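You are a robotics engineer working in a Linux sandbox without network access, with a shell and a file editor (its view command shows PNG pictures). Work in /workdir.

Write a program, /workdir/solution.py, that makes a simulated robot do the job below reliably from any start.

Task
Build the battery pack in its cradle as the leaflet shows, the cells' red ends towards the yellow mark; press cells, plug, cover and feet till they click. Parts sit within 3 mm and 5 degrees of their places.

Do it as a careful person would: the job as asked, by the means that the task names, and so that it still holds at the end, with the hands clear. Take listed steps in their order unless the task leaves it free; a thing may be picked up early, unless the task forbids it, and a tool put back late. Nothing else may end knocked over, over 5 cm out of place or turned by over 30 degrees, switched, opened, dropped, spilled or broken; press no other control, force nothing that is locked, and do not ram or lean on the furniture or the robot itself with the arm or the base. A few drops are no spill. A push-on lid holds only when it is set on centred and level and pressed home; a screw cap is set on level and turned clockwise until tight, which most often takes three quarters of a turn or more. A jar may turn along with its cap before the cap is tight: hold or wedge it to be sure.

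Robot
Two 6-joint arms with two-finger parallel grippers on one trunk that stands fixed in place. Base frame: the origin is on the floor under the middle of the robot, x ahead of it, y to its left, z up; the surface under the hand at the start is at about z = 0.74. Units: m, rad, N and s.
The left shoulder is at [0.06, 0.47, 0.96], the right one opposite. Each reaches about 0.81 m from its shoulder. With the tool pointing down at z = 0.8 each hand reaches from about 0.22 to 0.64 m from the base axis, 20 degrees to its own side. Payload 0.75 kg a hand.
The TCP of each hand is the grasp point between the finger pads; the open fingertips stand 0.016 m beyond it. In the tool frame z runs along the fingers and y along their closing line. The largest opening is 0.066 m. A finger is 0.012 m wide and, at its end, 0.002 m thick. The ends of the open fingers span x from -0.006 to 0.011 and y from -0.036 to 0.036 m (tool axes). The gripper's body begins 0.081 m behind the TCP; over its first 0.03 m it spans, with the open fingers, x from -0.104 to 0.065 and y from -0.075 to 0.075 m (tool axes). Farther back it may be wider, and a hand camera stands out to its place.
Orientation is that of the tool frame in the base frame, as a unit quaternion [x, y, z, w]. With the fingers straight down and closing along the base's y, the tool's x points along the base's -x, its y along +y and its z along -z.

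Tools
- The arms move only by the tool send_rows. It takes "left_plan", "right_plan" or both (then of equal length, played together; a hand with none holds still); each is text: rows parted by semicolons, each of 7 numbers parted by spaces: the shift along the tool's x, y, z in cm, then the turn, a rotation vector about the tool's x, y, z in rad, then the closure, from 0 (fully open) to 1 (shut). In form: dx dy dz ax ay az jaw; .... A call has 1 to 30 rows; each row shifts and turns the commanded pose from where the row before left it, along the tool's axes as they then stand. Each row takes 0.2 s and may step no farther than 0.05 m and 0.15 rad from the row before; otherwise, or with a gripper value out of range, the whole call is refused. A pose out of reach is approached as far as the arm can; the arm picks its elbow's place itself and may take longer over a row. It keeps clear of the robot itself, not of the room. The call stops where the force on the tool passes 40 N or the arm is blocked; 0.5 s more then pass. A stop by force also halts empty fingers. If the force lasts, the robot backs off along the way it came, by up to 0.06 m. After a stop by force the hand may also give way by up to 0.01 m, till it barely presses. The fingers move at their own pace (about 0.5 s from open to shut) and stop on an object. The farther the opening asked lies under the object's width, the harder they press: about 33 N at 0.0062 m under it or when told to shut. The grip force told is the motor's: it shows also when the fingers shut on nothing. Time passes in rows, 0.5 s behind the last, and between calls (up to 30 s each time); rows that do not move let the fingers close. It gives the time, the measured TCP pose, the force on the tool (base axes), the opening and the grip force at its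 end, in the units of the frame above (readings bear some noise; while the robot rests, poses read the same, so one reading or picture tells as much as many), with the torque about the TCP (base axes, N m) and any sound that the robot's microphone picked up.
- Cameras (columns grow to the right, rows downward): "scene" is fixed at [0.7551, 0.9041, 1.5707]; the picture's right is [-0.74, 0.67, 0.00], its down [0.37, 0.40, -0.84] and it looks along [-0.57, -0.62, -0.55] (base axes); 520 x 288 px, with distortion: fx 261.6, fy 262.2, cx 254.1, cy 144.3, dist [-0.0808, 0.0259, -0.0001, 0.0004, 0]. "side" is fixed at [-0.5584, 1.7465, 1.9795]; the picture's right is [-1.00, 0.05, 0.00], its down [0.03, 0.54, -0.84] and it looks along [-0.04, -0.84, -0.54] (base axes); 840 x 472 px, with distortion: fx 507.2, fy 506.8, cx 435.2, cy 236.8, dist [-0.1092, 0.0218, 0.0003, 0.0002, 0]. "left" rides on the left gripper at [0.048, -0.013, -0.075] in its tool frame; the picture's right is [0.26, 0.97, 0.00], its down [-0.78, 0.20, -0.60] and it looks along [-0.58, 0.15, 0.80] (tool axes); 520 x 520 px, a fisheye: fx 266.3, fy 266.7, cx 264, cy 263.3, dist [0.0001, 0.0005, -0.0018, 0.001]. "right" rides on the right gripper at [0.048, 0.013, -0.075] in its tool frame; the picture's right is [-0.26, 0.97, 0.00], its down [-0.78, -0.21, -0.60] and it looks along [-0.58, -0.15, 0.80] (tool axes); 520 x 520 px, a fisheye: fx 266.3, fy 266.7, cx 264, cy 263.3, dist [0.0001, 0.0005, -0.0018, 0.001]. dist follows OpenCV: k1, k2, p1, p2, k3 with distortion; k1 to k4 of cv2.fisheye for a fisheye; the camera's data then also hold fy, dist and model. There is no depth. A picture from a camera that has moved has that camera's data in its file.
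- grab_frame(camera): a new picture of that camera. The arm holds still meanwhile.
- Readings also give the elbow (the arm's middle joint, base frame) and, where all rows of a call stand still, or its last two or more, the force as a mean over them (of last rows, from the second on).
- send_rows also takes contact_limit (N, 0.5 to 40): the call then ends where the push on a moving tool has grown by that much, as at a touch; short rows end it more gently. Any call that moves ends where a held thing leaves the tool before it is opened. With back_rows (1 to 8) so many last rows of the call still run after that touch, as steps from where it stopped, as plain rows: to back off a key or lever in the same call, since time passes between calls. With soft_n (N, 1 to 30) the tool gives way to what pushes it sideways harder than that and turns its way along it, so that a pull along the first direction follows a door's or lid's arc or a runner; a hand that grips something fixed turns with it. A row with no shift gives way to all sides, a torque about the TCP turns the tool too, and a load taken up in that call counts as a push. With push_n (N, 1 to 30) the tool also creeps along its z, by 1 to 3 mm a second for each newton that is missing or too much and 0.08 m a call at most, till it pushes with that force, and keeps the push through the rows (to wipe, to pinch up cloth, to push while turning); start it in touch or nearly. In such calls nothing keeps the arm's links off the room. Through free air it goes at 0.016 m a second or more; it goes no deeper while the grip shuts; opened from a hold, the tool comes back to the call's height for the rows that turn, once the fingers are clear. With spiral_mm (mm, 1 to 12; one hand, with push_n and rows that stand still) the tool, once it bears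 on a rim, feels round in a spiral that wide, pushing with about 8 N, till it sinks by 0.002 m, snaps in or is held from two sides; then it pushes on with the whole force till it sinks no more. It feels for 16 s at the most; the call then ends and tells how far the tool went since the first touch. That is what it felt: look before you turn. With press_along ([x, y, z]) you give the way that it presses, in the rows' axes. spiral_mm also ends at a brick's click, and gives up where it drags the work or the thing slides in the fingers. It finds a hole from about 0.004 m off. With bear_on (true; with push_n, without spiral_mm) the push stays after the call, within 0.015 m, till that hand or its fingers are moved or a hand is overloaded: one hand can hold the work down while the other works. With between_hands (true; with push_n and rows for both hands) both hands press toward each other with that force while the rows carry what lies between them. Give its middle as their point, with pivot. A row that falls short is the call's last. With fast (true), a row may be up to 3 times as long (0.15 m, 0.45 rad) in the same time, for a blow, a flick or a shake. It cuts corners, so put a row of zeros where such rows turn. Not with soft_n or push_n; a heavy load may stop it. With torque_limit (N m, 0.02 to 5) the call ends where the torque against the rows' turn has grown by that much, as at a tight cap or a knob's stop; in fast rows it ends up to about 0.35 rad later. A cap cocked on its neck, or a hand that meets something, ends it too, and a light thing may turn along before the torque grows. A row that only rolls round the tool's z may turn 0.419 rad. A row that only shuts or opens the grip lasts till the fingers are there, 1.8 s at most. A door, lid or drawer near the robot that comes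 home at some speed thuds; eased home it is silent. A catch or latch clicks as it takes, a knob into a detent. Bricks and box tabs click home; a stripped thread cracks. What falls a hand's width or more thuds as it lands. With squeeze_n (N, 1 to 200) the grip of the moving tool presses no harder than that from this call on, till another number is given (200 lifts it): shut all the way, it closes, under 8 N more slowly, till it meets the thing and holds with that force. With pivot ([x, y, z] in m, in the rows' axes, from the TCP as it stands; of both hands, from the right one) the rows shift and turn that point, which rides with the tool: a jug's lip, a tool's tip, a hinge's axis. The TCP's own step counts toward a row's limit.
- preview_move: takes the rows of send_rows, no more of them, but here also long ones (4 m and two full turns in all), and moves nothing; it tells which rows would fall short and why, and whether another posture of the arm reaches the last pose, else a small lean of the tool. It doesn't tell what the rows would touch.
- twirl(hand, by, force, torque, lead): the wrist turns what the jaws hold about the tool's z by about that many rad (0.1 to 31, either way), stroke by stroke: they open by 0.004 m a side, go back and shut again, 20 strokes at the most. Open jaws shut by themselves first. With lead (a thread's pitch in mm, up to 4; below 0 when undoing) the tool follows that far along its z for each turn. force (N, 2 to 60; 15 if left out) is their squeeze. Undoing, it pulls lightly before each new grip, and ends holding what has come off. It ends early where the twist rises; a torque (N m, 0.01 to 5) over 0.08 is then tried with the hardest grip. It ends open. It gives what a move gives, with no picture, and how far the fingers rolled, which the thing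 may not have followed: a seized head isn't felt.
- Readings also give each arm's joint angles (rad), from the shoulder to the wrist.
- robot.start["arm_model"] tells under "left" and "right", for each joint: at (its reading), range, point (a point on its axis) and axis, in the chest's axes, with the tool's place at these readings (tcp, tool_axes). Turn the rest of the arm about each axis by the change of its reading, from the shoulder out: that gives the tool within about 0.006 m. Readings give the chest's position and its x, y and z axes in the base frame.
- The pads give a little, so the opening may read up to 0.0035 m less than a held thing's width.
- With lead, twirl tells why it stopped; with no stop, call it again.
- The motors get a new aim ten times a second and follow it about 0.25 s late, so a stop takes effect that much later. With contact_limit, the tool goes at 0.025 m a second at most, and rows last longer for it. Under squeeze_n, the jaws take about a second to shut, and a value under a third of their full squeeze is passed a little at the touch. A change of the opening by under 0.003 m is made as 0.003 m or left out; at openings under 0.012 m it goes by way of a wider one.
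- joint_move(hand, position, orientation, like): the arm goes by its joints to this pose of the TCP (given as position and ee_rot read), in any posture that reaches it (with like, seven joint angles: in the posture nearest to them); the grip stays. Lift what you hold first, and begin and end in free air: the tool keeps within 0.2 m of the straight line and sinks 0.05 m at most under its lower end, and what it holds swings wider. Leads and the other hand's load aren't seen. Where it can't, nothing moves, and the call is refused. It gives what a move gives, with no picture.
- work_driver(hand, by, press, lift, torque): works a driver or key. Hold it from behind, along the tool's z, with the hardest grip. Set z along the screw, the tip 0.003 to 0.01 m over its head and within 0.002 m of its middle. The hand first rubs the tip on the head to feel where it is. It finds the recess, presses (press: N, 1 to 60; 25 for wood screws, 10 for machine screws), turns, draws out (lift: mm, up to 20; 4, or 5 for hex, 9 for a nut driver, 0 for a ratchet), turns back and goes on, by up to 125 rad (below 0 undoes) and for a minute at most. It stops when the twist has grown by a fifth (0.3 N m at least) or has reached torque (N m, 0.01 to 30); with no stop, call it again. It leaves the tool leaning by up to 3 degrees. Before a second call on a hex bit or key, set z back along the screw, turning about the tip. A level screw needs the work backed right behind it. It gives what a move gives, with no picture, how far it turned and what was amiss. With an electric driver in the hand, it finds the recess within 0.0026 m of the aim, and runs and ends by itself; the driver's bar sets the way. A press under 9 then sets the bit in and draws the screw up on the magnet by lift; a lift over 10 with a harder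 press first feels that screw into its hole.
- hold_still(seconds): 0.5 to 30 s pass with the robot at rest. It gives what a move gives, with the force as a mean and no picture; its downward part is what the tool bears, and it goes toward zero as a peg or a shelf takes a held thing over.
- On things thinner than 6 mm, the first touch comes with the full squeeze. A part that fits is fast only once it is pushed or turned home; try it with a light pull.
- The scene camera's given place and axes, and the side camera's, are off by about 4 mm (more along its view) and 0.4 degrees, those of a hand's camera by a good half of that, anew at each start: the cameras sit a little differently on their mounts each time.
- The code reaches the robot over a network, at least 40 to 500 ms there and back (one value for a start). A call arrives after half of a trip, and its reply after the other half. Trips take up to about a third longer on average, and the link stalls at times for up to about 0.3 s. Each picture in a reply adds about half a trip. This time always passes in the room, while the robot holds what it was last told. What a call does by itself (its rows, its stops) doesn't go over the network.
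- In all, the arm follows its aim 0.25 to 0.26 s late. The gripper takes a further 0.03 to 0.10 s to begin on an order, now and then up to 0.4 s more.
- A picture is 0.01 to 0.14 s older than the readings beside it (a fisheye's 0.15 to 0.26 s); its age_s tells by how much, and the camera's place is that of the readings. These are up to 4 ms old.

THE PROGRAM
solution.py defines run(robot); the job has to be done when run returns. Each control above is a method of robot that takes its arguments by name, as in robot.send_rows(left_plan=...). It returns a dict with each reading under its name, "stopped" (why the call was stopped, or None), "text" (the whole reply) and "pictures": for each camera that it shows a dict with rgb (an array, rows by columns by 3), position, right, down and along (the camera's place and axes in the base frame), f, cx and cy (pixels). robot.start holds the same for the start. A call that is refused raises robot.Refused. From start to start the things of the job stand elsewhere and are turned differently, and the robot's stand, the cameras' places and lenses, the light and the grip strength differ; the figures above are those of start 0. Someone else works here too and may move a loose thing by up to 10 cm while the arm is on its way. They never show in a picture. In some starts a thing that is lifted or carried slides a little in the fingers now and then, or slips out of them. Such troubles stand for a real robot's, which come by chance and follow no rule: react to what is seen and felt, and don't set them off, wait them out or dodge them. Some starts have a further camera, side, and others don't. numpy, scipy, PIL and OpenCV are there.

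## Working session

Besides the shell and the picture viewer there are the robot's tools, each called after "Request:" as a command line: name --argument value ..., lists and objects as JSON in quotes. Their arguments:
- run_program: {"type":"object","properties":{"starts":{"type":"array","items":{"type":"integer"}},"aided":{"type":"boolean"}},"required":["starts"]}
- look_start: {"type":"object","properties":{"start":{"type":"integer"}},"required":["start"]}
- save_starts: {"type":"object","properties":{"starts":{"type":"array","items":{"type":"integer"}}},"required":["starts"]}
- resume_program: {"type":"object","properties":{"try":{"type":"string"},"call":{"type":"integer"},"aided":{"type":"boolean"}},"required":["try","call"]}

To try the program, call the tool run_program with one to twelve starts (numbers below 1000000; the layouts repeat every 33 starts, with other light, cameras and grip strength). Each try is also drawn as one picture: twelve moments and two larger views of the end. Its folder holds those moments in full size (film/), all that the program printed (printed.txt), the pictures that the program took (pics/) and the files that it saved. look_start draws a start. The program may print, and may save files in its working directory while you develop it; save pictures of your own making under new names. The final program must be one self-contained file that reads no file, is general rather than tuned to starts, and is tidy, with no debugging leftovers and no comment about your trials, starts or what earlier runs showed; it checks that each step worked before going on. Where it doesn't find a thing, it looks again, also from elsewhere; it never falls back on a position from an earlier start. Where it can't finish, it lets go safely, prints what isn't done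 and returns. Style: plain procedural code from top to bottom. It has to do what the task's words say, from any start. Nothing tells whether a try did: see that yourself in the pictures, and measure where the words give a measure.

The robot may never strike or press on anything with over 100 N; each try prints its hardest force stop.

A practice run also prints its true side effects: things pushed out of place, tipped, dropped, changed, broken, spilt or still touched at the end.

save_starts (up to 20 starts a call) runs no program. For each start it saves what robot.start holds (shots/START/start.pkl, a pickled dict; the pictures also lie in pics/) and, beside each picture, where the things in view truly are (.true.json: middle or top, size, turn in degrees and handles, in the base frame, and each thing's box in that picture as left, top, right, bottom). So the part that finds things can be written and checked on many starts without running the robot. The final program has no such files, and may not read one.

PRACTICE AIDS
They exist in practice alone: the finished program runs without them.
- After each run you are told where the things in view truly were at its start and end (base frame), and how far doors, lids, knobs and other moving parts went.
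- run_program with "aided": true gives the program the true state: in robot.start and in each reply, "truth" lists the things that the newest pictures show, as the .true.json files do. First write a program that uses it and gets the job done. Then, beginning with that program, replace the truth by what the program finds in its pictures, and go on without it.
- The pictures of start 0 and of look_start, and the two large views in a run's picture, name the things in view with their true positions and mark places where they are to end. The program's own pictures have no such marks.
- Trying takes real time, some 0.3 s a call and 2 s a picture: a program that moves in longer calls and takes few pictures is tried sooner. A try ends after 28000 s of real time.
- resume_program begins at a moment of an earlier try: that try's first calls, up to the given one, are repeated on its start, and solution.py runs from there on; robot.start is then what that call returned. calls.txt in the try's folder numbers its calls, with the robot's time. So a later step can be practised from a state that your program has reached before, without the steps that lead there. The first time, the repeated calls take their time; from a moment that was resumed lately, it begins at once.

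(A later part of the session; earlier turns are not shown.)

```bash
cd /workdir; cat src/d_calib.py src/e_find.py
```

```text
# ---------------------------------------------------------------- calibration

def fit_mount(picture):
    """Measures how the camera sits on the hand from the open fingers' silhouettes."""
    hand = picture['hand']
    mirror = np.array([1, -SIDE[hand], 1])
    outline = np.vstack([edge(a * mirror, b * mirror, out * mirror, DARK, 2, 0.5) for a, b, out in FINGER_EDGES])
    whole = dict(picture, free=np.ones_like(picture['free']))
    camera = eye(picture)
    result = fit([whole], lambda viewer: outline, camera @ inv(mount(hand)), [0.003] * 3 + [0.004] * 3,
                 radii=(14, 9, 5, 3, 2, 2))
    if result['share'] > 0.5:
        S['sightings'].append((hand, None, inv(camera) @ result['pose'], loosened(result['info'], 0.2 * MM, 0.1 * DEG)))


def loosened(info, length, angle):
    """The information that is left if a random shift and turn of that size come on top."""
    return info @ np.linalg.inv(np.eye(6) + np.diag([length ** 2] * 3 + [angle ** 2] * 3) @ info)


def carried_over(X, origin):
    """Turns a twist about origin, in base axes, into one of the pose X in its own axes."""
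    R = X[:3, :3].T
    return np.block([[R, R @ np.cross(X[:3, 3] - origin, np.eye(3))], [np.zeros((3, 3)), R]])


def calibrate():
    """Joint offsets, camera mounts and the cradle's pose that best explain all sightings."""
    spread = np.r_[[1 * DEG, 0.7 * DEG, 0.7 * DEG, 2.5 * DEG, 2.5 * DEG, 2.5 * DEG, *[2.2 * MM] * 3, *[0.25 * DEG] * 3] * 2,
                   1, 1, 1 * MM, 1]
    for _ in range(4):
        X = S['cradle']
        now = np.r_[S['offsets']['left'], S['mount']['left'], S['offsets']['right'], S['mount']['right'],
                    0, 0, X[2, 3] - CRADLE_TOP, 0]
        H, g = np.diag(spread ** -2.0), now / spread ** 2
        for hand, q, seen, info in S['sightings']:
            first = 12 * HANDS.index(hand)
            J = np.zeros((6, 28))
            frame, arm = (np.eye(4), None) if q is None else forward(hand, q + S['offsets'][hand])
            thing = np.eye(4) if q is None else X
            camera = frame @ mount(hand)
            J[:, first + 6:first + 12] = -carried_over(thing, camera[:3, 3]) @ np.kron(np.eye(2), camera[:3, :3])
            if q is not None:
                J[:, first:first + 6] = -carried_over(X, frame[:3, 3]) @ arm
                J[:, 24:] = np.eye(6)[:, [0, 1, 2, 5]]
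            miss = untwist(inv(camera @ seen) @ thing)
            weight = info / (1 + miss @ info @ miss / 25)
            H, g = H + J.T @ weight @ J, g + J.T @ weight @ miss
        step = -np.linalg.solve(H, g)
        for first, hand in zip((0, 12), HANDS):
            S['offsets'][hand] = S['offsets'][hand] + step[first:first + 6]
            S['mount'][hand] = S['mount'][hand] + step[first + 6:first + 12]
        S['cradle'] = X @ lying(*step[24:])


def note_cradle(picture, result):
    """Keeps a good fit of the cradle for the calibration."""
    if result['count'] < 50 or result['share'] < 0.55:
        return False
    S['sightings'].append((picture['hand'], joints(picture['hand'], picture['tool']), inv(eye(picture)) @ result['pose'],
                           loosened(result['info'], 0.3 * MM, 0.08 * DEG)))
    return True


def blobs(mask, places, least, most):
    """The points (x, y) of each patch of the mask whose area in mm2 lies between least and most."""
    cell = (np.linalg.norm(places[0, 1] - places[0, 0]) / MM) ** 2
    count, labels, stats, _ = cv2.connectedComponentsWithStats(mask.astype(np.uint8))
    return [places[labels == i][:, :2] for i in range(1, count) if least < stats[i, 4] * cell < most]


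def extent(points):
    """Middle, length, width and direction of the smallest rectangle around the points."""
    middle, (length, width), angle = cv2.minAreaRect((points / MM).astype(np.float32))
    if length < width:
        length, width, angle = width, length, angle + 90
    return np.array(middle) * MM, length * MM, width * MM, angle * DEG


def search_cradle(picture):
    """Looks for the cradle anywhere in the picture, beginning at each yellow patch."""
    camera = eye(picture)
    places = plane(camera[:2, 3] + 0.1 * camera[:2, 2], (0.35, 0.35), CRADLE_TOP, 1.5 * MM)
    masks, seen = evidence([picture], places, ('yellow', 'level'))
    best = {'count': 0, 'share': 0}
    for patch in blobs(masks['yellow'] > 0.5, places, 120, 900):
        middle, length, width, angle = extent(patch)
        if not 0.03 < length < 0.06 or width > 0.018:
            continue
        for yaw in (angle + np.pi / 2, angle - np.pi / 2):
            X = lying(*middle, CRADLE_TOP, yaw) @ shift(-0.131)
            plate = np.abs(apply(inv(X), places)[..., :2]) < (0.12, 0.025)
            if np.median(np.r_[masks['level'][plate.all(-1) & seen], 0]) < 0.04:
                continue
            from_mark = lambda viewer: CRADLE_EDGES - np.r_[0.131, np.zeros(11)]
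            for height in (-0.012, 0, 0.012):
                start = scan(picture, from_mark, X @ shift(0.131, 0, height), 0.004, 12 * DEG) @ shift(-0.131)
                result = fit([picture], cradle_shape, start, [0.02, 0.02, 0.015, 4 * DEG, 4 * DEG, 10 * DEG], radii=(9, 7, 5, 3, 2, 2))
                best = max(best, result, key=lambda r: r['count'] * r['share'])
    return best if best['count'] > 90 and best['share'] > 0.6 else {'count': 0, 'share': 0}


def track_cradle(picture, doubt, boxes=()):
    """Fits the cradle near where the calibration expects it; doubt is how far off that may be."""
    start = S['cradle'] if doubt < 0.003 else scan(picture, cradle_shape, S['cradle'], 2 * doubt, 6 * doubt, boxes)
    return note_cradle(picture, fit([picture], cradle_shape, start, [doubt] * 3 + [4 * doubt] * 3, boxes))


def view_pose(hand, point, distance, yaw, least_tilt=0):
    """A pose from which the camera sees the point past the fingertips, leaning no more than needed."""
    outward = unit(np.r_[point[:2] - shoulder(hand)[:2], 0])
    for tilt in np.arange(least_tilt, 60, 4) * DEG:
        R = rot(np.cross(outward, [0, 0, 1]) * tilt) @ rz(yaw) @ DOWN
        M = pose(R, point - R @ (MOUNT[hand][:3, 3] + distance * unit(np.array([-0.2, 0.05 * SIDE[hand], 1]))))
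        if in_reach(hand, M):
            return M
    return None


def swoop(hand, goal):
    """Goes to the pose by way of a safe height, for use while the bench is not yet mapped."""
    high = lambda M: pulled_in(hand, shift(z=max(0.94 - M[2, 3], 0)) @ M, 0.006)
    move(hand, high(tool(hand)), high(goal), goal)


def rest_pose(hand):
    return pose(DOWN, (0.27, 0.44 * SIDE[hand], 0.98))


def overview():
    """Eight pictures that cover the bench."""
    pictures = []
    for x, left_y, right_y in ((0.36, 0.24, -0.17), (0.36, 0.02, -0.42), (0.58, 0.02, -0.40), (0.58, 0.22, -0.17)):
        move_both({hand: [view_pose(hand, np.array([x, y, TABLE]), 0.32, -0.26 * SIDE[hand])]
                   for hand, y in zip(HANDS, (left_y, right_y))})
        pictures += [look(hand) for hand in HANDS]
    return pictures


def find_cradle(pictures):
    """Calibrates both arms on the cradle; tells whether each hand's camera has found it."""
    for picture in pictures[:6]:
        fit_mount(picture)
    calibrate()
    found = sorted(((search_cradle(picture), picture) for picture in pictures), key=lambda pair: -pair[0]['count'])
    result, first = found[0]
    if not result['count']:
        return False
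    S['cradle'] = lying(*result['pose'][:2, 3], CRADLE_TOP, yaw_of(result['pose']))
    for hand in (first['hand'], OTHER[first['hand']]):
        result, first = next(pair for pair in found if pair[1]['hand'] == hand)
        for along in (0.08, 0.12, 0.0):
            if not result['count']:
                swoop(OTHER[hand], rest_pose(OTHER[hand]))
                swoop(hand, view_pose(hand, apply(S['cradle'], [along, 0, 0]), 0.28, -0.26 * SIDE[hand]))
                first = look(hand)
                result = search_cradle(first)
        if not note_cradle(first, result):
            return False
        calibrate()
        for picture in pictures:
            if picture['hand'] == hand and picture is not first and track_cradle(picture, 0.006):
                calibrate()
    return True


def refine_calibration():
    """Close views of the cradle with the wrists turned both ways."""
    for hand in HANDS:
        swoop(OTHER[hand], rest_pose(OTHER[hand]))
        for yaw, tilt in ((-90, 24), (90, 12)):
            point = apply(S['cradle'], [-0.04 * SIDE[hand], 0, 0])
            swoop(hand, view_pose(hand, point, 0.21, (yaw * SIDE[hand] - 25 * SIDE[hand]) * DEG, tilt))
            picture = look(hand)
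            if track_cradle(picture, 0.005):
                calibrate()


# ---------------------------------------------------------------- finding things

# How each kind looks from above: the height of that view, then weighted patches (mm) of the colour layers.
PATTERNS = {
    'holder': (4, [('blue', 1, (-120, 120, -44, 44))]),
    'shell': (5, [('dark', 0.7, (-108, 106, -27, 27)), ('yellow', 0.3, (112, 126, -25, 25)),
                  ('dark', -0.15, (-110, 110, 34, 42)), ('dark', -0.15, (-110, 110, -42, -34))]),
    'cover': (10, [('dark', 1, (-108, 108, -27, 27)), ('dark', -0.2, (-110, 110, 38, 46)), ('dark', -0.2, (-110, 110, -46, -38)),
                   ('dark', -0.15, (118, 126, -27, 27)), ('dark', -0.15, (-126, -118, -27, 27))]),
    'cell': (10, [('green', 0.55, (-30, 19, -6, 6)), ('red', 0.45, (23, 31, -6, 6))]),
    'plug': (15, [('cream', 0.8, (-8, 8, -18, 18)), ('gold', 0.5, (-8, 8, -18, 18)), ('cream', -0.25, (-26, -18, -20, 20)),
                  ('cream', -0.25, (18, 26, -20, 20)), ('cream', -0.25, (-10, 10, 28, 36)), ('cream', -0.25, (-10, 10, -36, -28))]),
    'foot': (12, [('level', 4, (-10, 10, -5, 5)), ('level', -1.2, (-12, 12, 8, 11)), ('level', -1.2, (-12, 12, -11, -8)),
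                  ('level', -0.8, (13, 16, -7, 7)), ('level', -0.8, (-16, -13, -7, 7)), ('plain', 1, (-10, 10, -5, 5)),
                  ('strange', -4, (-35, 35, -30, 30))]),
}
GRID = 2 * MM
BENCH_MIDDLE, BENCH_HALF = (0.5, -0.1), (0.32, 0.6)


def paint(image, places, points, value):
    """Fills the hull of the points in an image that lies on the grid of places."""
    step = places[0, 1, 0] - places[0, 0, 0]
    hull = cv2.convexHull(np.int32(np.round((points[:, :2] - places[0, 0, :2]) / step * 16)))
    cv2.fillConvexPoly(image, hull, value, cv2.LINE_8, 4)


def candidates(pictures, kind, middle, half, taken, count):
    """The best places for a thing of that kind, apart from the things taken: (score, pose) each."""
    height, patches = PATTERNS[kind]
    places = plane(middle, half, TABLE + height * MM, GRID)
    names = sorted({name for name, _, _ in patches})
    maps, seen = evidence(pictures, places, names, taken)
    stack = np.dstack([maps[name] for name in names])
    size = int(max(np.hypot(max(np.abs(box[:2])), max(np.abs(box[2:]))) for _, _, box in patches) * MM / GRID) + 1
    stack = cv2.copyMakeBorder(stack, size, size, size, size, cv2.BORDER_CONSTANT)
    u, v = np.meshgrid(*[np.arange(-size, size + 1) * GRID / MM] * 2)
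    best, angles = np.full(seen.shape, -9.0), np.zeros(seen.shape)
    for angle in np.arange(0, 360 if kind in ('shell', 'cell') else 180, 4 if size > 25 else 7.5) * DEG:
        x, y = u * np.cos(angle) + v * np.sin(angle), v * np.cos(angle) - u * np.sin(angle)
        kernel = np.zeros(u.shape + (len(names),), np.float32)
        for name, weight, (x0, x1, y0, y1) in patches:
            inside = np.clip(np.minimum.reduce([x - x0, x1 - x, y - y0, y1 - y]) * MM / GRID + 0.5, 0, 1)
            kernel[..., names.index(name)] += weight * inside / inside.sum()
        score = cv2.matchTemplate(stack, kernel, cv2.TM_CCORR)
        angles[score > best] = angle
        best = np.maximum(best, score)
    found = []
    for _ in range(count):
        at = np.unravel_index(best.argmax(), best.shape)
        X = lying(*places[at][:2], TABLE, angles[at])
        found.append((best[at], X))
        paint(best, places, apply(X, corners(np.add(SOLIDS[kind][0], [-5, 5] * 3))), -9)
    return found


def best_views(pictures, point, count):
    """The pictures that show the point from nearest."""
    views = [picture for picture in pictures
             if sample(picture['free'], pixels(picture, apply(inv(eye(picture)), point[None])))[0] > 0.99]
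    return sorted(views, key=lambda picture: np.linalg.norm(eye(picture)[:3, 3] - point))[:count]


def upright(X):
    """A cell's pose, rolled so that its y is level."""
    y = unit(np.cross([0, 0, 1], X[:3, 0]))
    return pose(np.stack([X[:3, 0], y, np.cross(X[:3, 0], y)], 1), X[:3, 3])


def refit(pictures, kind, start, across, height, lean, boxes, radii=(7, 5, 3, 2, 2)):
    """Fits a thing that rests near start; the numbers are how far off that may be."""
    up = np.abs(start[2, :3]) > 0.7
    spread = np.r_[np.where(up, height, across), np.where(up, 12 * across, lean)]
    if kind == 'cell':
        spread[3] = 1e-5
    result = fit(pictures, SHAPES[kind], start, spread, boxes, radii, 1.2 if kind == 'foot' else 3.0)
    if kind == 'cell':
        result['pose'] = upright(result['pose'])
    return result


def comb_score(pictures, X):
    """How well the stripes that the pictures show lie where a plug at X has its comb."""
    score = 0.0
    y = np.linspace(-18.8, 18.8, 48, endpoint=False)
    lines = [(8 * s, z, s, 0) for s in (1, -1) for z in (-7, -5, 0, 3, 6)] + [(x, 10 * s, 0, s) for s in (1, -1) for x in (-6, -3, 4, 6)]
    for picture in pictures:
        viewer = apply(inv(X), eye(picture)[:3, 3])
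        for x, z, *normal in lines:
            at = pixels(picture, apply(inv(eye(picture)) @ X, np.c_[0 * y + x, y, 0 * y + z] * MM))
            if unit(viewer - [x * MM, 0, z * MM])[::2] @ normal > 0.3 and sample(picture['free'], at).min() > 0.99:
                blue = sample(picture['smooth'], at)[:, 2]
                stripes = abs(np.mean((blue - blue.mean()) * np.exp(2j * np.pi * y / 4.7))) / (blue.mean() + 10)
                score += (stripes - 0.008) * (1 if x > 3 and z > -2 else -1)
    return score


def plug_pose(pictures, X, boxes):
    """Fits the plug, whose length lies along X's y, and tells from its comb which side is up."""
    options = []
    for turn, height in ((0, 10), (-90, 8)):
        start = lying(*X[:2, 3], X[2, 3] + height * MM, yaw_of(X)) @ pose(ry(turn * DEG))
        result = refit(pictures, 'plug', start, 0.004, 0.0012, 0.03, boxes)
        for flip in (np.eye(3), rx(np.pi), ry(np.pi), rz(np.pi)):
            turned = result['pose'] @ pose(flip)
            options.append(dict(result, pose=turned, score=comb_score(pictures, turned) + 0.5 * result['share']))
    return max(options, key=lambda option: option['score'])


def board_pose(pictures, holder):
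    """Fits the board in the clips along either edge of the holder."""
    results = []
    for side in (1, -1):
        start = holder['pose'] @ shift(0, 0.039 * side, 0.004)
        results.append(refit(best_views(pictures, start[:3, 3], 3), 'board', start, 0.003, 0.001, 0.02, others()))
    return max(results, key=lambda result: result['share'])


def foot_score(pictures, X):
    """Near 1 if X has an even top of about the bench's grey, a little pinker, and dark sides."""
    features = []
    for picture in pictures:
        at = lambda points: pixels(picture, apply(inv(eye(picture)) @ X, points))
        colour = lambda points: np.log(sample(picture['smooth'], at(points)) + 4).reshape(-1, 3)
        top = colour(plane((0, 0), (0.009, 0.0045), 0.012, 1.5 * MM))
        ring = np.array([[0.028 * np.cos(a), 0.025 * np.sin(a), 0] for a in np.linspace(0, 2 * np.pi, 40)])
        bare = sample(layers(picture)['plain'] * picture['free'], at(ring)) > 0.5
        r, g, b = top.mean(0) - np.median(colour(ring)[bare] if bare.sum() > 3 else top, 0)
        viewer = apply(inv(X), eye(picture)[:3, 3])
        sides = [colour(np.array([side])).mean() - top.mean() for side in MM * np.array([(12, 0, 6), (-12, 0, 6), (0, 7, 6), (0, -7, 6)])
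                 if (viewer - side)[:2] @ unit(side[:2]) > 0.25 * viewer[2]]
        features.append([((r + b) / 2 - g - 0.011) / 0.01, (r - b - 0.006) / 0.022, (g + 0.05) / 0.09,
                         max(top.mean(1).std() - 0.025, 0) / 0.015, max(max(sides, default=-0.45) + 0.45, 0) / 0.15])
    return 1 - np.square(np.median(features, 0)).sum() / 10


LEAST_SCORE = {'holder': 0.6, 'shell': 0.75, 'cover': 0.7, 'cell': 0.62, 'plug': 0.6, 'foot': 1.0}
COUNT = {'holder': 1, 'shell': 1, 'cover': 1, 'cell': 6, 'board': 1, 'plug': 1, 'foot': 2}


def known(kind, placed=None):
    return [thing for thing in S['things'] if thing['kind'] == kind and placed in (None, thing['placed'])]


def find(pictures, kind, middle, half):
    """Adds to the known things those of that kind that are missing and show in this part of the bench."""
    missing = COUNT[kind] - len(known(kind))
    if kind == 'board':
        results = [board_pose(pictures, holder) for holder in known('holder')][:missing]
        S['things'] += [{'kind': kind, 'pose': r['pose'], 'placed': False} for r in results if r['share'] > 0.4]
        return
    flat = ('cradle', 'holder', 'shell', 'cover')
    taken = [thing for thing in S['things'] if thing['kind'] not in flat or kind in ('plug', 'foot') or
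             kind != 'cell' and thing['kind'] in flat[2:]]
    results = []
    for score, X in candidates(pictures, kind, middle, half, taken, missing + 2 + 28 * (kind == 'foot')) if missing else ():
        views = best_views(pictures, X[:3, 3], 3)
        if score < LEAST_SCORE[kind] or not views:
            continue
        if kind == 'plug':
            result = plug_pose(views, X, others())
        elif kind == 'cell':
            result = refit(views, kind, X @ shift(z=0.011), 0.004, 0.004, 0.12, others())
        else:
            result = refit(views, kind, X, 0.005, 0.0012, 0.01, others(), (9, 7, 5, 3, 2, 2) if kind in flat else (4, 3, 2, 2))
        if kind == 'foot':
            score = foot_score(best_views(pictures, X[:3, 3], 4), result['pose'])
        if result['share'] > (0.3 if kind == 'foot' else 0.4) and score > 0.5:
            results.append((score + 0.2 * result['share'], result['pose']))
    results.sort(key=lambda result: -result[0])
    for _, X in results:
        if len(known(kind)) < COUNT[kind] and all(np.linalg.norm((X - one['pose'])[:3, 3]) > 0.012 for one in known(kind)):
            S['things'].append({'kind': kind, 'pose': X, 'placed': False})


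# ---------------------------------------------------------------- the room on the bench

MAP = plane((0.55, -0.05), (0.4, 0.7), TABLE, MM)
COARSE = MAP[::10, ::10]
TRUNK = (0.18, 0.91)  # the robot's own trunk reaches to this x, up to this z


def open_view(picture):
    """Mask of the pixels that show bench, floor or a known thing."""
    level = cv2.GaussianBlur(np.log(picture['smooth'].mean(2) + 4), (0, 0), 1.0)
    even = np.hypot(cv2.Sobel(level, -1, 1, 0), cv2.Sobel(level, -1, 0, 1)) < 0.11
    plain = np.uint8((layers(picture)['plain'] > 0.5) & even & (picture['free'] > 0))
    labels = cv2.connectedComponents(cv2.erode(plain, np.ones((3, 3), np.uint8)), connectivity=4)[1].astype(np.float32)
    near = np.round(pixels(picture, apply(inv(eye(picture)), plane((0.42, -0.08), (0.14, 0.45), TABLE, 0.01)))).astype(int)
    near = labels[near[..., 1].clip(0, len(labels) - 1), near[..., 0].clip(0, labels.shape[1] - 1)]
    names, counts = np.unique(near[near > 0], return_counts=True)
    bench = cv2.dilate(np.uint8(np.isin(labels, names[counts > 8])), np.ones((7, 7), np.uint8))
    floor = cv2.morphologyEx(np.uint8(layers(picture)['floor'] > 0.3), cv2.MORPH_OPEN, np.ones((13, 13), np.uint8))
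    return cv2.morphologyEx(bench | floor | covered(picture, S['things'], 10), cv2.MORPH_CLOSE, np.ones((5, 5), np.uint8)) * picture['free']


def map_strangers(pictures):
    """How high things that are not part of the job may stand, and where the bench is bare."""
    levels = np.arange(0, 0.27, 0.015)
    points = COARSE[None] + (levels[:, None] * [0, 0, 1])[:, None, None]
    clear, seen = np.zeros(points.shape[:3], bool), np.zeros(COARSE.shape[:2], bool)
    for picture in pictures:
        at = pixels(picture, apply(inv(eye(picture)), points))
        clear |= sample(open_view(picture), at) > 0.5
        seen |= sample(picture['free'], at[0]) > 0.99
    heights = (np.cumprod(~clear, 0).sum(0) * 0.015 * seen * (COARSE[..., 0] > 0.27)).astype(np.float32)
    depth = cv2.distanceTransform(np.uint8((heights > 0) | ~seen & (COARSE[..., 0] > 0.42)), cv2.DIST_L2, 3) * 0.01
    wide = cv2.dilate(np.uint8(depth > 0.075), cv2.getStructuringElement(cv2.MORPH_ELLIPSE, (21, 21)))
    heights = np.minimum(heights, np.where(wide, 0.015 + 1.8 * depth, 0.135))  # wide things are leaflets, which lean back
    heights = cv2.dilate(heights, np.ones((3, 3), np.uint8))
    maps, shown = evidence(pictures, COARSE, ['plain'], S['things'])
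    bare = seen & (heights == 0) & ((maps['plain'] > 0.5) | ~shown | clear[0] & (COARSE[..., 0] > 0.42))
    full = lambda image: np.repeat(np.repeat(np.pad(image, 1, 'edge'), 10, 0), 10, 1)[15:, 15:][:MAP.shape[0], :MAP.shape[1]]
    S['strangers'], S['bare'] = full(heights), full(bare)


def survey(pictures):
    """Finds all loose things anew."""
    S['things'] = [thing for thing in S['things'] if thing['placed']]
    for kind in COUNT:
        find(pictures, kind, BENCH_MIDDLE, BENCH_HALF)
    map_strangers(pictures)


def height_map(*but):
    """How high everything stands over the bench, but for the things given."""
    heights = np.where(MAP[..., 0] < TRUNK[0] - 0.012, np.float32(TRUNK[1] - TABLE - 0.015), S['strangers'])
    boxes = [apply(thing['pose'], corners(box)) for thing in S['things'] if not any(thing is one for one in but)
             for box in SOLIDS[thing['kind']]]
    own = np.zeros_like(heights)
    for points in sorted(boxes, key=lambda points: points[:, 2].max()):
        paint(own, MAP, points, points[:, 2].max() - TABLE)
    return np.maximum(heights, own)
```

```bash
cd /workdir; cat src/f_plan.py
```

```text
# ---------------------------------------------------------------- planning grasps

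TIP = MM * np.array([[8.7, 0, 16.8], [0, 0, 15.4]])  # the corners of a fingertip


# Points on the hand's body, on the camera's stalk, on the bracket opposite to it and on the wrist.
BODY = MM * np.array([(x, y, z) for x in (-40, -20, 0, 20, 40) for y in np.linspace(-75, 75, 9) for z in (-78, -111)]
                     + [(x, y, z) for x in (50, 66) for y in (-26, -9, 9, 26) for z in (-64, -90)]
                     + [(x, y, z) for x, z in ((-60, -88), (-82, -81), (-104, -84), (-122, -115), (-100, -150)) for y in (-30, -10, 10, 30)]
                     + [(x, y, z) for x in (-40, 0, 40) for y in (-40, 0, 40) for z in (-160, -200, -235)])


def finger_points(width):
    """Points on the fingers at that opening, in the tool frame."""
    fingers = []
    for back in (0, 2, 4, 7, 10, 14, 19, 25, 32, 40, 50, 60):
        near, far, out = 8.7 + 0.1 * back, -0.29 * back, 2 + 0.78 * back
        rim = np.array([(far, 0), (far, 2 + 0.1 * back), (near - 8, out), (near, out), (near, 0), (far, 0)])
        fingers += [(*(a + (b - a) * t), 16.3 - back) for a, b in zip(rim, rim[1:]) for t in (0, 0.33, 0.67)]
    fingers = MM * np.array(fingers) + [0, width / 2, 0]
    return np.vstack([fingers, fingers * [1, -1, 1]])


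def grasp(turn, pitch, along, lowest, softness=1.0):
    """The tool in a thing's frame: turned about z and leaning between its fingers by these degrees,
    its tips so many mm along the thing and their lowest corner at that height. With a small softness (m),
    it is that corner which lies there, rather than the tips' middle."""
    R = rz(turn * DEG) @ ry(pitch * DEG) @ DOWN
    tip = TIP @ R.T
    middle = np.average(tip, 0, np.exp(-tip[:, 2] / softness))
    return pose(R, np.array([along, 0, lowest]) * MM - [*middle[:2], tip[:, 2].min()])


def grasps(turns, pitches, alongs, lowest, softness=1.0):
    return [grasp(turn, pitch, along, lowest, softness) for turn in turns for pitch in pitches for along in alongs]


PITCHES = range(-42, 37, 6)
GRASPS = {
    'shell': grasps((0, 180), PITCHES, range(-75, 76, 15), 1.5),
    'cover': grasps((0, 180), PITCHES, range(-75, 76, 15), 4),
    'cell': grasps((0, 180), PITCHES, (-10, -5, 0, 5, 10), -3.5),
    'board': grasps((0, 180), PITCHES, (-30, -15, 0, 15, 30), 12),
    'plug': [pose(ry(a * DEG) @ rz(turn * DEG) @ DOWN) @ shift(-0.004, 0, -0.012) for a in range(-180, 180, 6) for turn in (0, 180)]
    + [pose(ry(a * DEG) @ rz(np.pi / 2)) @ G for a in (0, 90, 180, 270) for G in grasps((0, 180), PITCHES, (0,), -3)],
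    'foot': grasps((0, 180, 90, 270), PITCHES, (0,), 7),
}
GRASPS = {kind: np.array(poses) for kind, poses in GRASPS.items()}
SIZE = {'shell': (238, 58, 18), 'cover': (220, 58, 16), 'cell': (65, 18, 18), 'board': (124, 2, 18), 'plug': (16, 40, 20),
        'foot': (24, 14, 12)}
LEEWAY = 0.011  # by how much the fingers open beyond a thing to take it
ASKEW_LEEWAY = 0.012  # and by how much more, times the sine of the angle, if they come askew to a cell


def thickness(kind, G):
    """How thick the thing is between the fingers, for a grasp G."""
    return SIZE[kind][np.abs(G[:3, 1]).argmax()] * MM


def widened(heights, size):
    return cv2.dilate(heights, cv2.getStructuringElement(cv2.MORPH_ELLIPSE, (size, size)))


def terrain(*but):
    """The height map, widened a little and a lot."""
    heights = height_map(*but)
    return [widened(heights, size) for size in (3, 9, 25)]


def sinking(heights, poses, points):
    """For each pose, how deep the lowest of its points lies under the map."""
    moved = (points @ poses[:, :3, :3].transpose(0, 2, 1) + poses[:, None, :3, 3] - MAP[0, 0]).astype(np.float32)
    u, v = (np.clip(moved[..., i] / MM + 0.5, 0, heights.shape[1 - i] - 1).astype(int) for i in (0, 1))
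    return (heights[v, u] - moved[..., 2]).max(1)


def reach_cost(hand, poses):
    """Infinite for poses out of reach; grows with the tool's lean, a flat view and towards the arm's limits."""
    wrist, room = wrist_of(hand, poses), slack(hand, poses)
    distance = np.linalg.norm(wrist, axis=1)
    heading = np.arctan2(wrist[:, 1], wrist[:, 0])
    dip = np.arctan2(-wrist[:, 2], np.hypot(wrist[:, 0], wrist[:, 1])) + np.arccos(np.clip(distance / (UPPER_ARM + FOREARM), 0, 1))
    forearm = np.stack([np.cos(heading) * np.cos(dip), np.sin(heading) * np.cos(dip), -np.sin(dip)], 1)
    local = np.einsum('nij,ni->nj', poses[:, :3, :3], forearm)
    roll = np.abs(np.arctan2(local[:, 1], -local[:, 0]))
    lean = np.arccos(np.clip(-poses[:, 2, 2], -1, 1))
    cost = 0.6 * (lean / (30 * DEG)) ** 2 + np.clip((0.016 - room) / 0.009, 0, None) ** 2 + np.clip((roll - 2.5) / 0.3, 0, None) ** 2
    cost += np.clip((np.arccos(-poses[:, 2, :3] @ MOUNT[hand][:3, 2]) - 45 * DEG) / (16 * DEG), 0, None) ** 2
    good = (room > 0.003) & (distance > 0.24) & (local[:, 2] < 0.88) & (roll < 2.8) & (lean < 50 * DEG)
    doubtful = good & (poses[:, 0, 3] < TRUNK[0] + 0.24)
    body = BODY @ poses[doubtful][:, :3:2, :3].transpose(0, 2, 1) + poses[doubtful][:, None, :3:2, 3]
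    good[doubtful] = ~(body < TRUNK).all(2).any(1)
    return np.where(good, cost, np.inf)


def touch_cost(maps, poses, width):
    """Grows with how near the gripper, at that opening, comes to anything."""
    fingers = finger_points(min(width, WIDEST))
    deep = lambda heights, points, margin, most: np.clip((sinking(heights, poses, points) + margin) / MM, 0, most)
    return (0.8 * deep(maps[0], fingers, 0, 15) + 0.15 * deep(maps[1], fingers, 0, 15)
            + 0.4 * deep(maps[1], BODY, 0.004, 30) + 0.08 * deep(maps[2], BODY, 0.015, 30))


def variants(kind, X, rolls, either_way):
    """The poses that stand for the same place."""
    if kind == 'cell':
        return [X @ pose(rx(roll * DEG)) for roll in rolls]
    return [X, X @ pose(rz(np.pi))] if either_way and kind in ('cover', 'board', 'foot') else [X]


def stand_costs(hand, kind, places, maps, leeway):
    """For each grasp, the least cost of holding the thing at one of the places, and which place that is."""
    G = GRASPS[kind]
    poses = (np.array(places)[:, None] @ G).reshape(-1, 4, 4)
    cost = reach_cost(hand, poses)
    widths = np.tile([thickness(kind, g) for g in G], len(places)) if maps else []
    for width in np.unique(widths):
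        chosen = np.isfinite(cost) & (widths == width)
        if chosen.any():
            cost[chosen] += touch_cost(maps, poses[chosen], width + leeway)
    cost = cost.reshape(len(places), -1)
    return cost.min(0), cost.argmin(0)


PICK_ROLLS = (0, -12, 12, -24, 24, -36, 36)
SEAT_ROLLS = (0, -7, 7, -14, 14, -21, 21)


def pick_costs(kind, X, maps):
    """For each hand: the cost of each grasp on a thing at X, and the thing's pose that goes with it."""
    tips = (GRASPS[kind] @ [*TIP.mean(0), 1])[:, 0]
    off_centre = (tips / (0.022 if kind == 'cell' else 0.045)) ** 2
    picks, places = {}, np.array(variants(kind, X, PICK_ROLLS, False))
    for hand in HANDS:
        cost, which = stand_costs(hand, kind, places, maps, LEEWAY)
        picks[hand] = cost + off_centre, places[which]
    if kind == 'cell' and min(picks[hand][0].min() for hand in HANDS) > 5:  # fingers that come askew turn the cell
        places = np.array([V for turn in (-35, 35) for V in variants(kind, X @ pose(rz(turn * DEG)), PICK_ROLLS, False)])
        for hand in HANDS:
            cost, which = stand_costs(hand, kind, places, maps, LEEWAY + 0.6 * ASKEW_LEEWAY)
            cost = cost + 4 + 200 * off_centre
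            better = cost < picks[hand][0]
            picks[hand][0][better], picks[hand][1][better] = cost[better], places[which][better]
    for hand, failed in S['failed']:
        alike = np.abs(picks[hand][1] @ GRASPS[kind] - failed) @ [0.02, 0.02, 0.02, 1] < 0.015
        picks[hand][0][alike.all(1)] += 3
    return picks


def put_costs(kind, places, maps, weight=1.0):
    costs = {hand: stand_costs(hand, kind, places, maps, 0.003) for hand in HANDS}
    return {hand: (weight * cost, np.array(places)[which]) for hand, (cost, which) in costs.items()}


def best_move(kind, picks, puts):
    """The cheapest way to take a thing from one place to the other with one grasp."""
    hand = min(HANDS, key=lambda hand: (picks[hand][0] + puts[hand][0]).min())
    total = picks[hand][0] + puts[hand][0]
    i = total.argmin()
    return {'cost': total[i], 'hand': hand, 'grasp': GRASPS[kind][i], 'from': picks[hand][1][i], 'to': puts[hand][1][i]}


def resting(kind, X, x, y, yaw):
    """The pose of a thing that lies like X, at that spot on the bench."""
    R = rz(yaw - yaw_of(X @ pose(rz(np.pi / 2)))) @ X[:3, :3] if kind == 'plug' else rz(yaw)
    low = 0.009 if kind == 'cell' else -(corners(SOLIDS[kind][0]) @ R.T)[:, 2].min()
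    return pose(R, (x, y, TABLE + low))


def free_places(kind, heights):
    """Some hundred places on the bare bench with room for the thing and the fingers: (x, y, yaw, room) each."""
    room = cv2.distanceTransform(np.uint8(S['bare'] & (heights < MM)), cv2.DIST_L2, 3) * MM
    length, width = np.array(SIZE[kind][1::-1] if kind == 'plug' else SIZE[kind][:2]) * MM
    spots = MAP[::15, ::15].reshape(-1, 3)
    spots = spots[(np.hypot(spots[:, 0] - 0.06, np.abs(spots[:, 1]) - 0.47) < 0.66) & (room[::15, ::15].ravel() > 0.03)]
    places = []
    for yaw in np.arange(0, 360, 15) * DEG:
        spine = np.linspace(-1, 1, 9)[:, None] * (length - width) / 2 * rz(yaw + np.pi / 2 * (kind == 'plug'))[:2, 0]
        least = sample(room, (spots[:, None, :2] + spine - MAP[0, 0, :2]) / MM).min(1) - width / 2
        places += [(x, y, yaw, margin) for (x, y, _), margin in zip(spots, least) if margin > (0.012 if width > 0.05 else 0.022)]
    return np.random.default_rng(len(S['failed'])).permutation(places)[:700]


def plug_turns(kind, X):
    """The turns about its length that bring a plug one quarter nearer to standing."""
    angle = np.arctan2(X[2, 0], X[2, 2])
    if kind != 'plug' or abs(angle) < 45 * DEG:
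        return []
    return [np.sign(angle) * np.pi / 2] if abs(angle) < 135 * DEG else [np.pi / 2, -np.pi / 2]


def onward_cost(kind, rest, seat_puts, maps):
    """What it costs to bring a thing on from the bench."""
    picks = pick_costs(kind, rest, maps)
    costs = [picks[hand][0][(rest @ pose(ry(turn)) @ GRASPS[kind])[:, 2, 2] < -np.cos(56 * DEG)].min()
             for turn in plug_turns(kind, rest) for hand in HANDS]
    return min(costs) + 10 if costs else best_move(kind, picks, seat_puts)['cost']


def plan_detour(thing, picks, seat_puts, maps, turn):
    """The cheapest move to a spot on the bench, from where the thing goes on; a plug is turned on the way."""
    kind, X = thing['kind'], thing['pose'] @ pose(ry(turn))

    def judge(rest, room, maps):
        places = variants(kind, rest, (0, -12, 12, -24, 24), False)
        if turn:  # set down on its edge, a plug falls the last bit by itself
            places = [resting(kind, rest @ pose(ry(-0.2 * turn)), *rest[:2, 3], yaw_of(rest @ pose(rz(np.pi / 2))))]
        first = best_move(kind, picks, put_costs(kind, places, maps))
        then = min(onward_cost(kind, rest, seat_puts, maps), 40) if np.isfinite(first['cost']) else 0
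        way = np.linalg.norm(rest[:2, 3] - X[:2, 3]) + 0.5 * np.linalg.norm(rest[:2, 3] - S['cradle'][:2, 3])
        return dict(first, cost=first['cost'] + then + 2 * way + 0.03 / room, rest=rest, room=room, spot=True)

    rough = [judge(resting(kind, X, x, y, yaw), room, None) for x, y, yaw, room in free_places(kind, maps[0])]
    fine = [judge(plan['rest'], plan['room'], maps) for plan in sorted(rough, key=lambda plan: plan['cost'])[:25]]
    return min(fine, key=lambda plan: plan['cost'], default={'cost': np.inf})


def plan_seating(things, seats, park=False):
    """The best next move that brings one of the things towards one of the seats, or off the cradle."""
    kind = things[0]['kind']
    maps = terrain()
    puts = [put_costs(kind, variants(kind, seat, SEAT_ROLLS, True), maps, 1.5) for seat in seats]
    plans, starts = [], []
    for thing in things:
        own = terrain(thing)
        picks = pick_costs(kind, thing['pose'], own)
        starts.append((min(picks[hand][0].min() for hand in HANDS), thing, picks, own))
        plans += [dict(best_move(kind, picks, put), thing=thing, seat=i, spot=False) for i, put in enumerate(puts) if not park]
    ease = [min(put[hand][0].min() for hand in HANDS) for put in puts]
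    best = min(plans, key=lambda plan: plan['cost'] - ease[plan['seat']], default={'cost': np.inf, 'seat': 0, 'spot': False})
    if best['cost'] - ease[best['seat']] > 5:
        _, thing, picks, own = min(starts, key=lambda start: start[0])
        for turn in plug_turns(kind, thing['pose']) + [0.0]:
            if turn or best['cost'] > 12 or not best['spot']:
                detour = plan_detour(thing, picks, puts[best['seat']], own, turn)
                if detour['cost'] + 2 < best['cost']:
                    best = dict(detour, thing=thing, seat=best['seat'])
    return best


def cheapest(options, maps, width):
    """Of the poses for each hand, the hand and pose that cost least, with that cost."""
    best = (np.inf, None, None)
    for hand, poses in options.items():
        if len(poses):
            cost = reach_cost(hand, np.array(poses)) + touch_cost(maps, np.array(poses), width)
            best = min(best, (cost.min(), hand, poses[cost.argmin()]), key=lambda option: option[0])
    return best


# ---------------------------------------------------------------- the seats, in the shell's frame

FAR_ROW = [shift(x, 0.0145, 0.0127) for x in (-0.07, 0, 0.07)]
NEAR_ROW = [shift(x, -0.0145, 0.0127) for x in (-0.07, 0, 0.07)]
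BOARD_SEAT = shift(z=0.003)
PLUG_SEAT = shift(0.1195, 0, 0.0135)
COVER_SEAT = shift(z=0.008)
FOOT_SEATS = [COVER_SEAT @ shift(x, 0, 0.0162) for x in (-0.078, 0.078)]
SHELL_SEAT = shift(-0.009)  # in the cradle's frame


def in_the_way(thing):
    """Whether a loose thing lies where the shell has to go."""
    line = apply(inv(S['cradle']) @ thing['pose'], np.linspace(-1, 1, 9)[:, None] * [SOLIDS[thing['kind']][0][1] * MM, 0, 0])
    return (np.abs(line[:, :2]) < (0.135, 0.05)).all(1).any()
```

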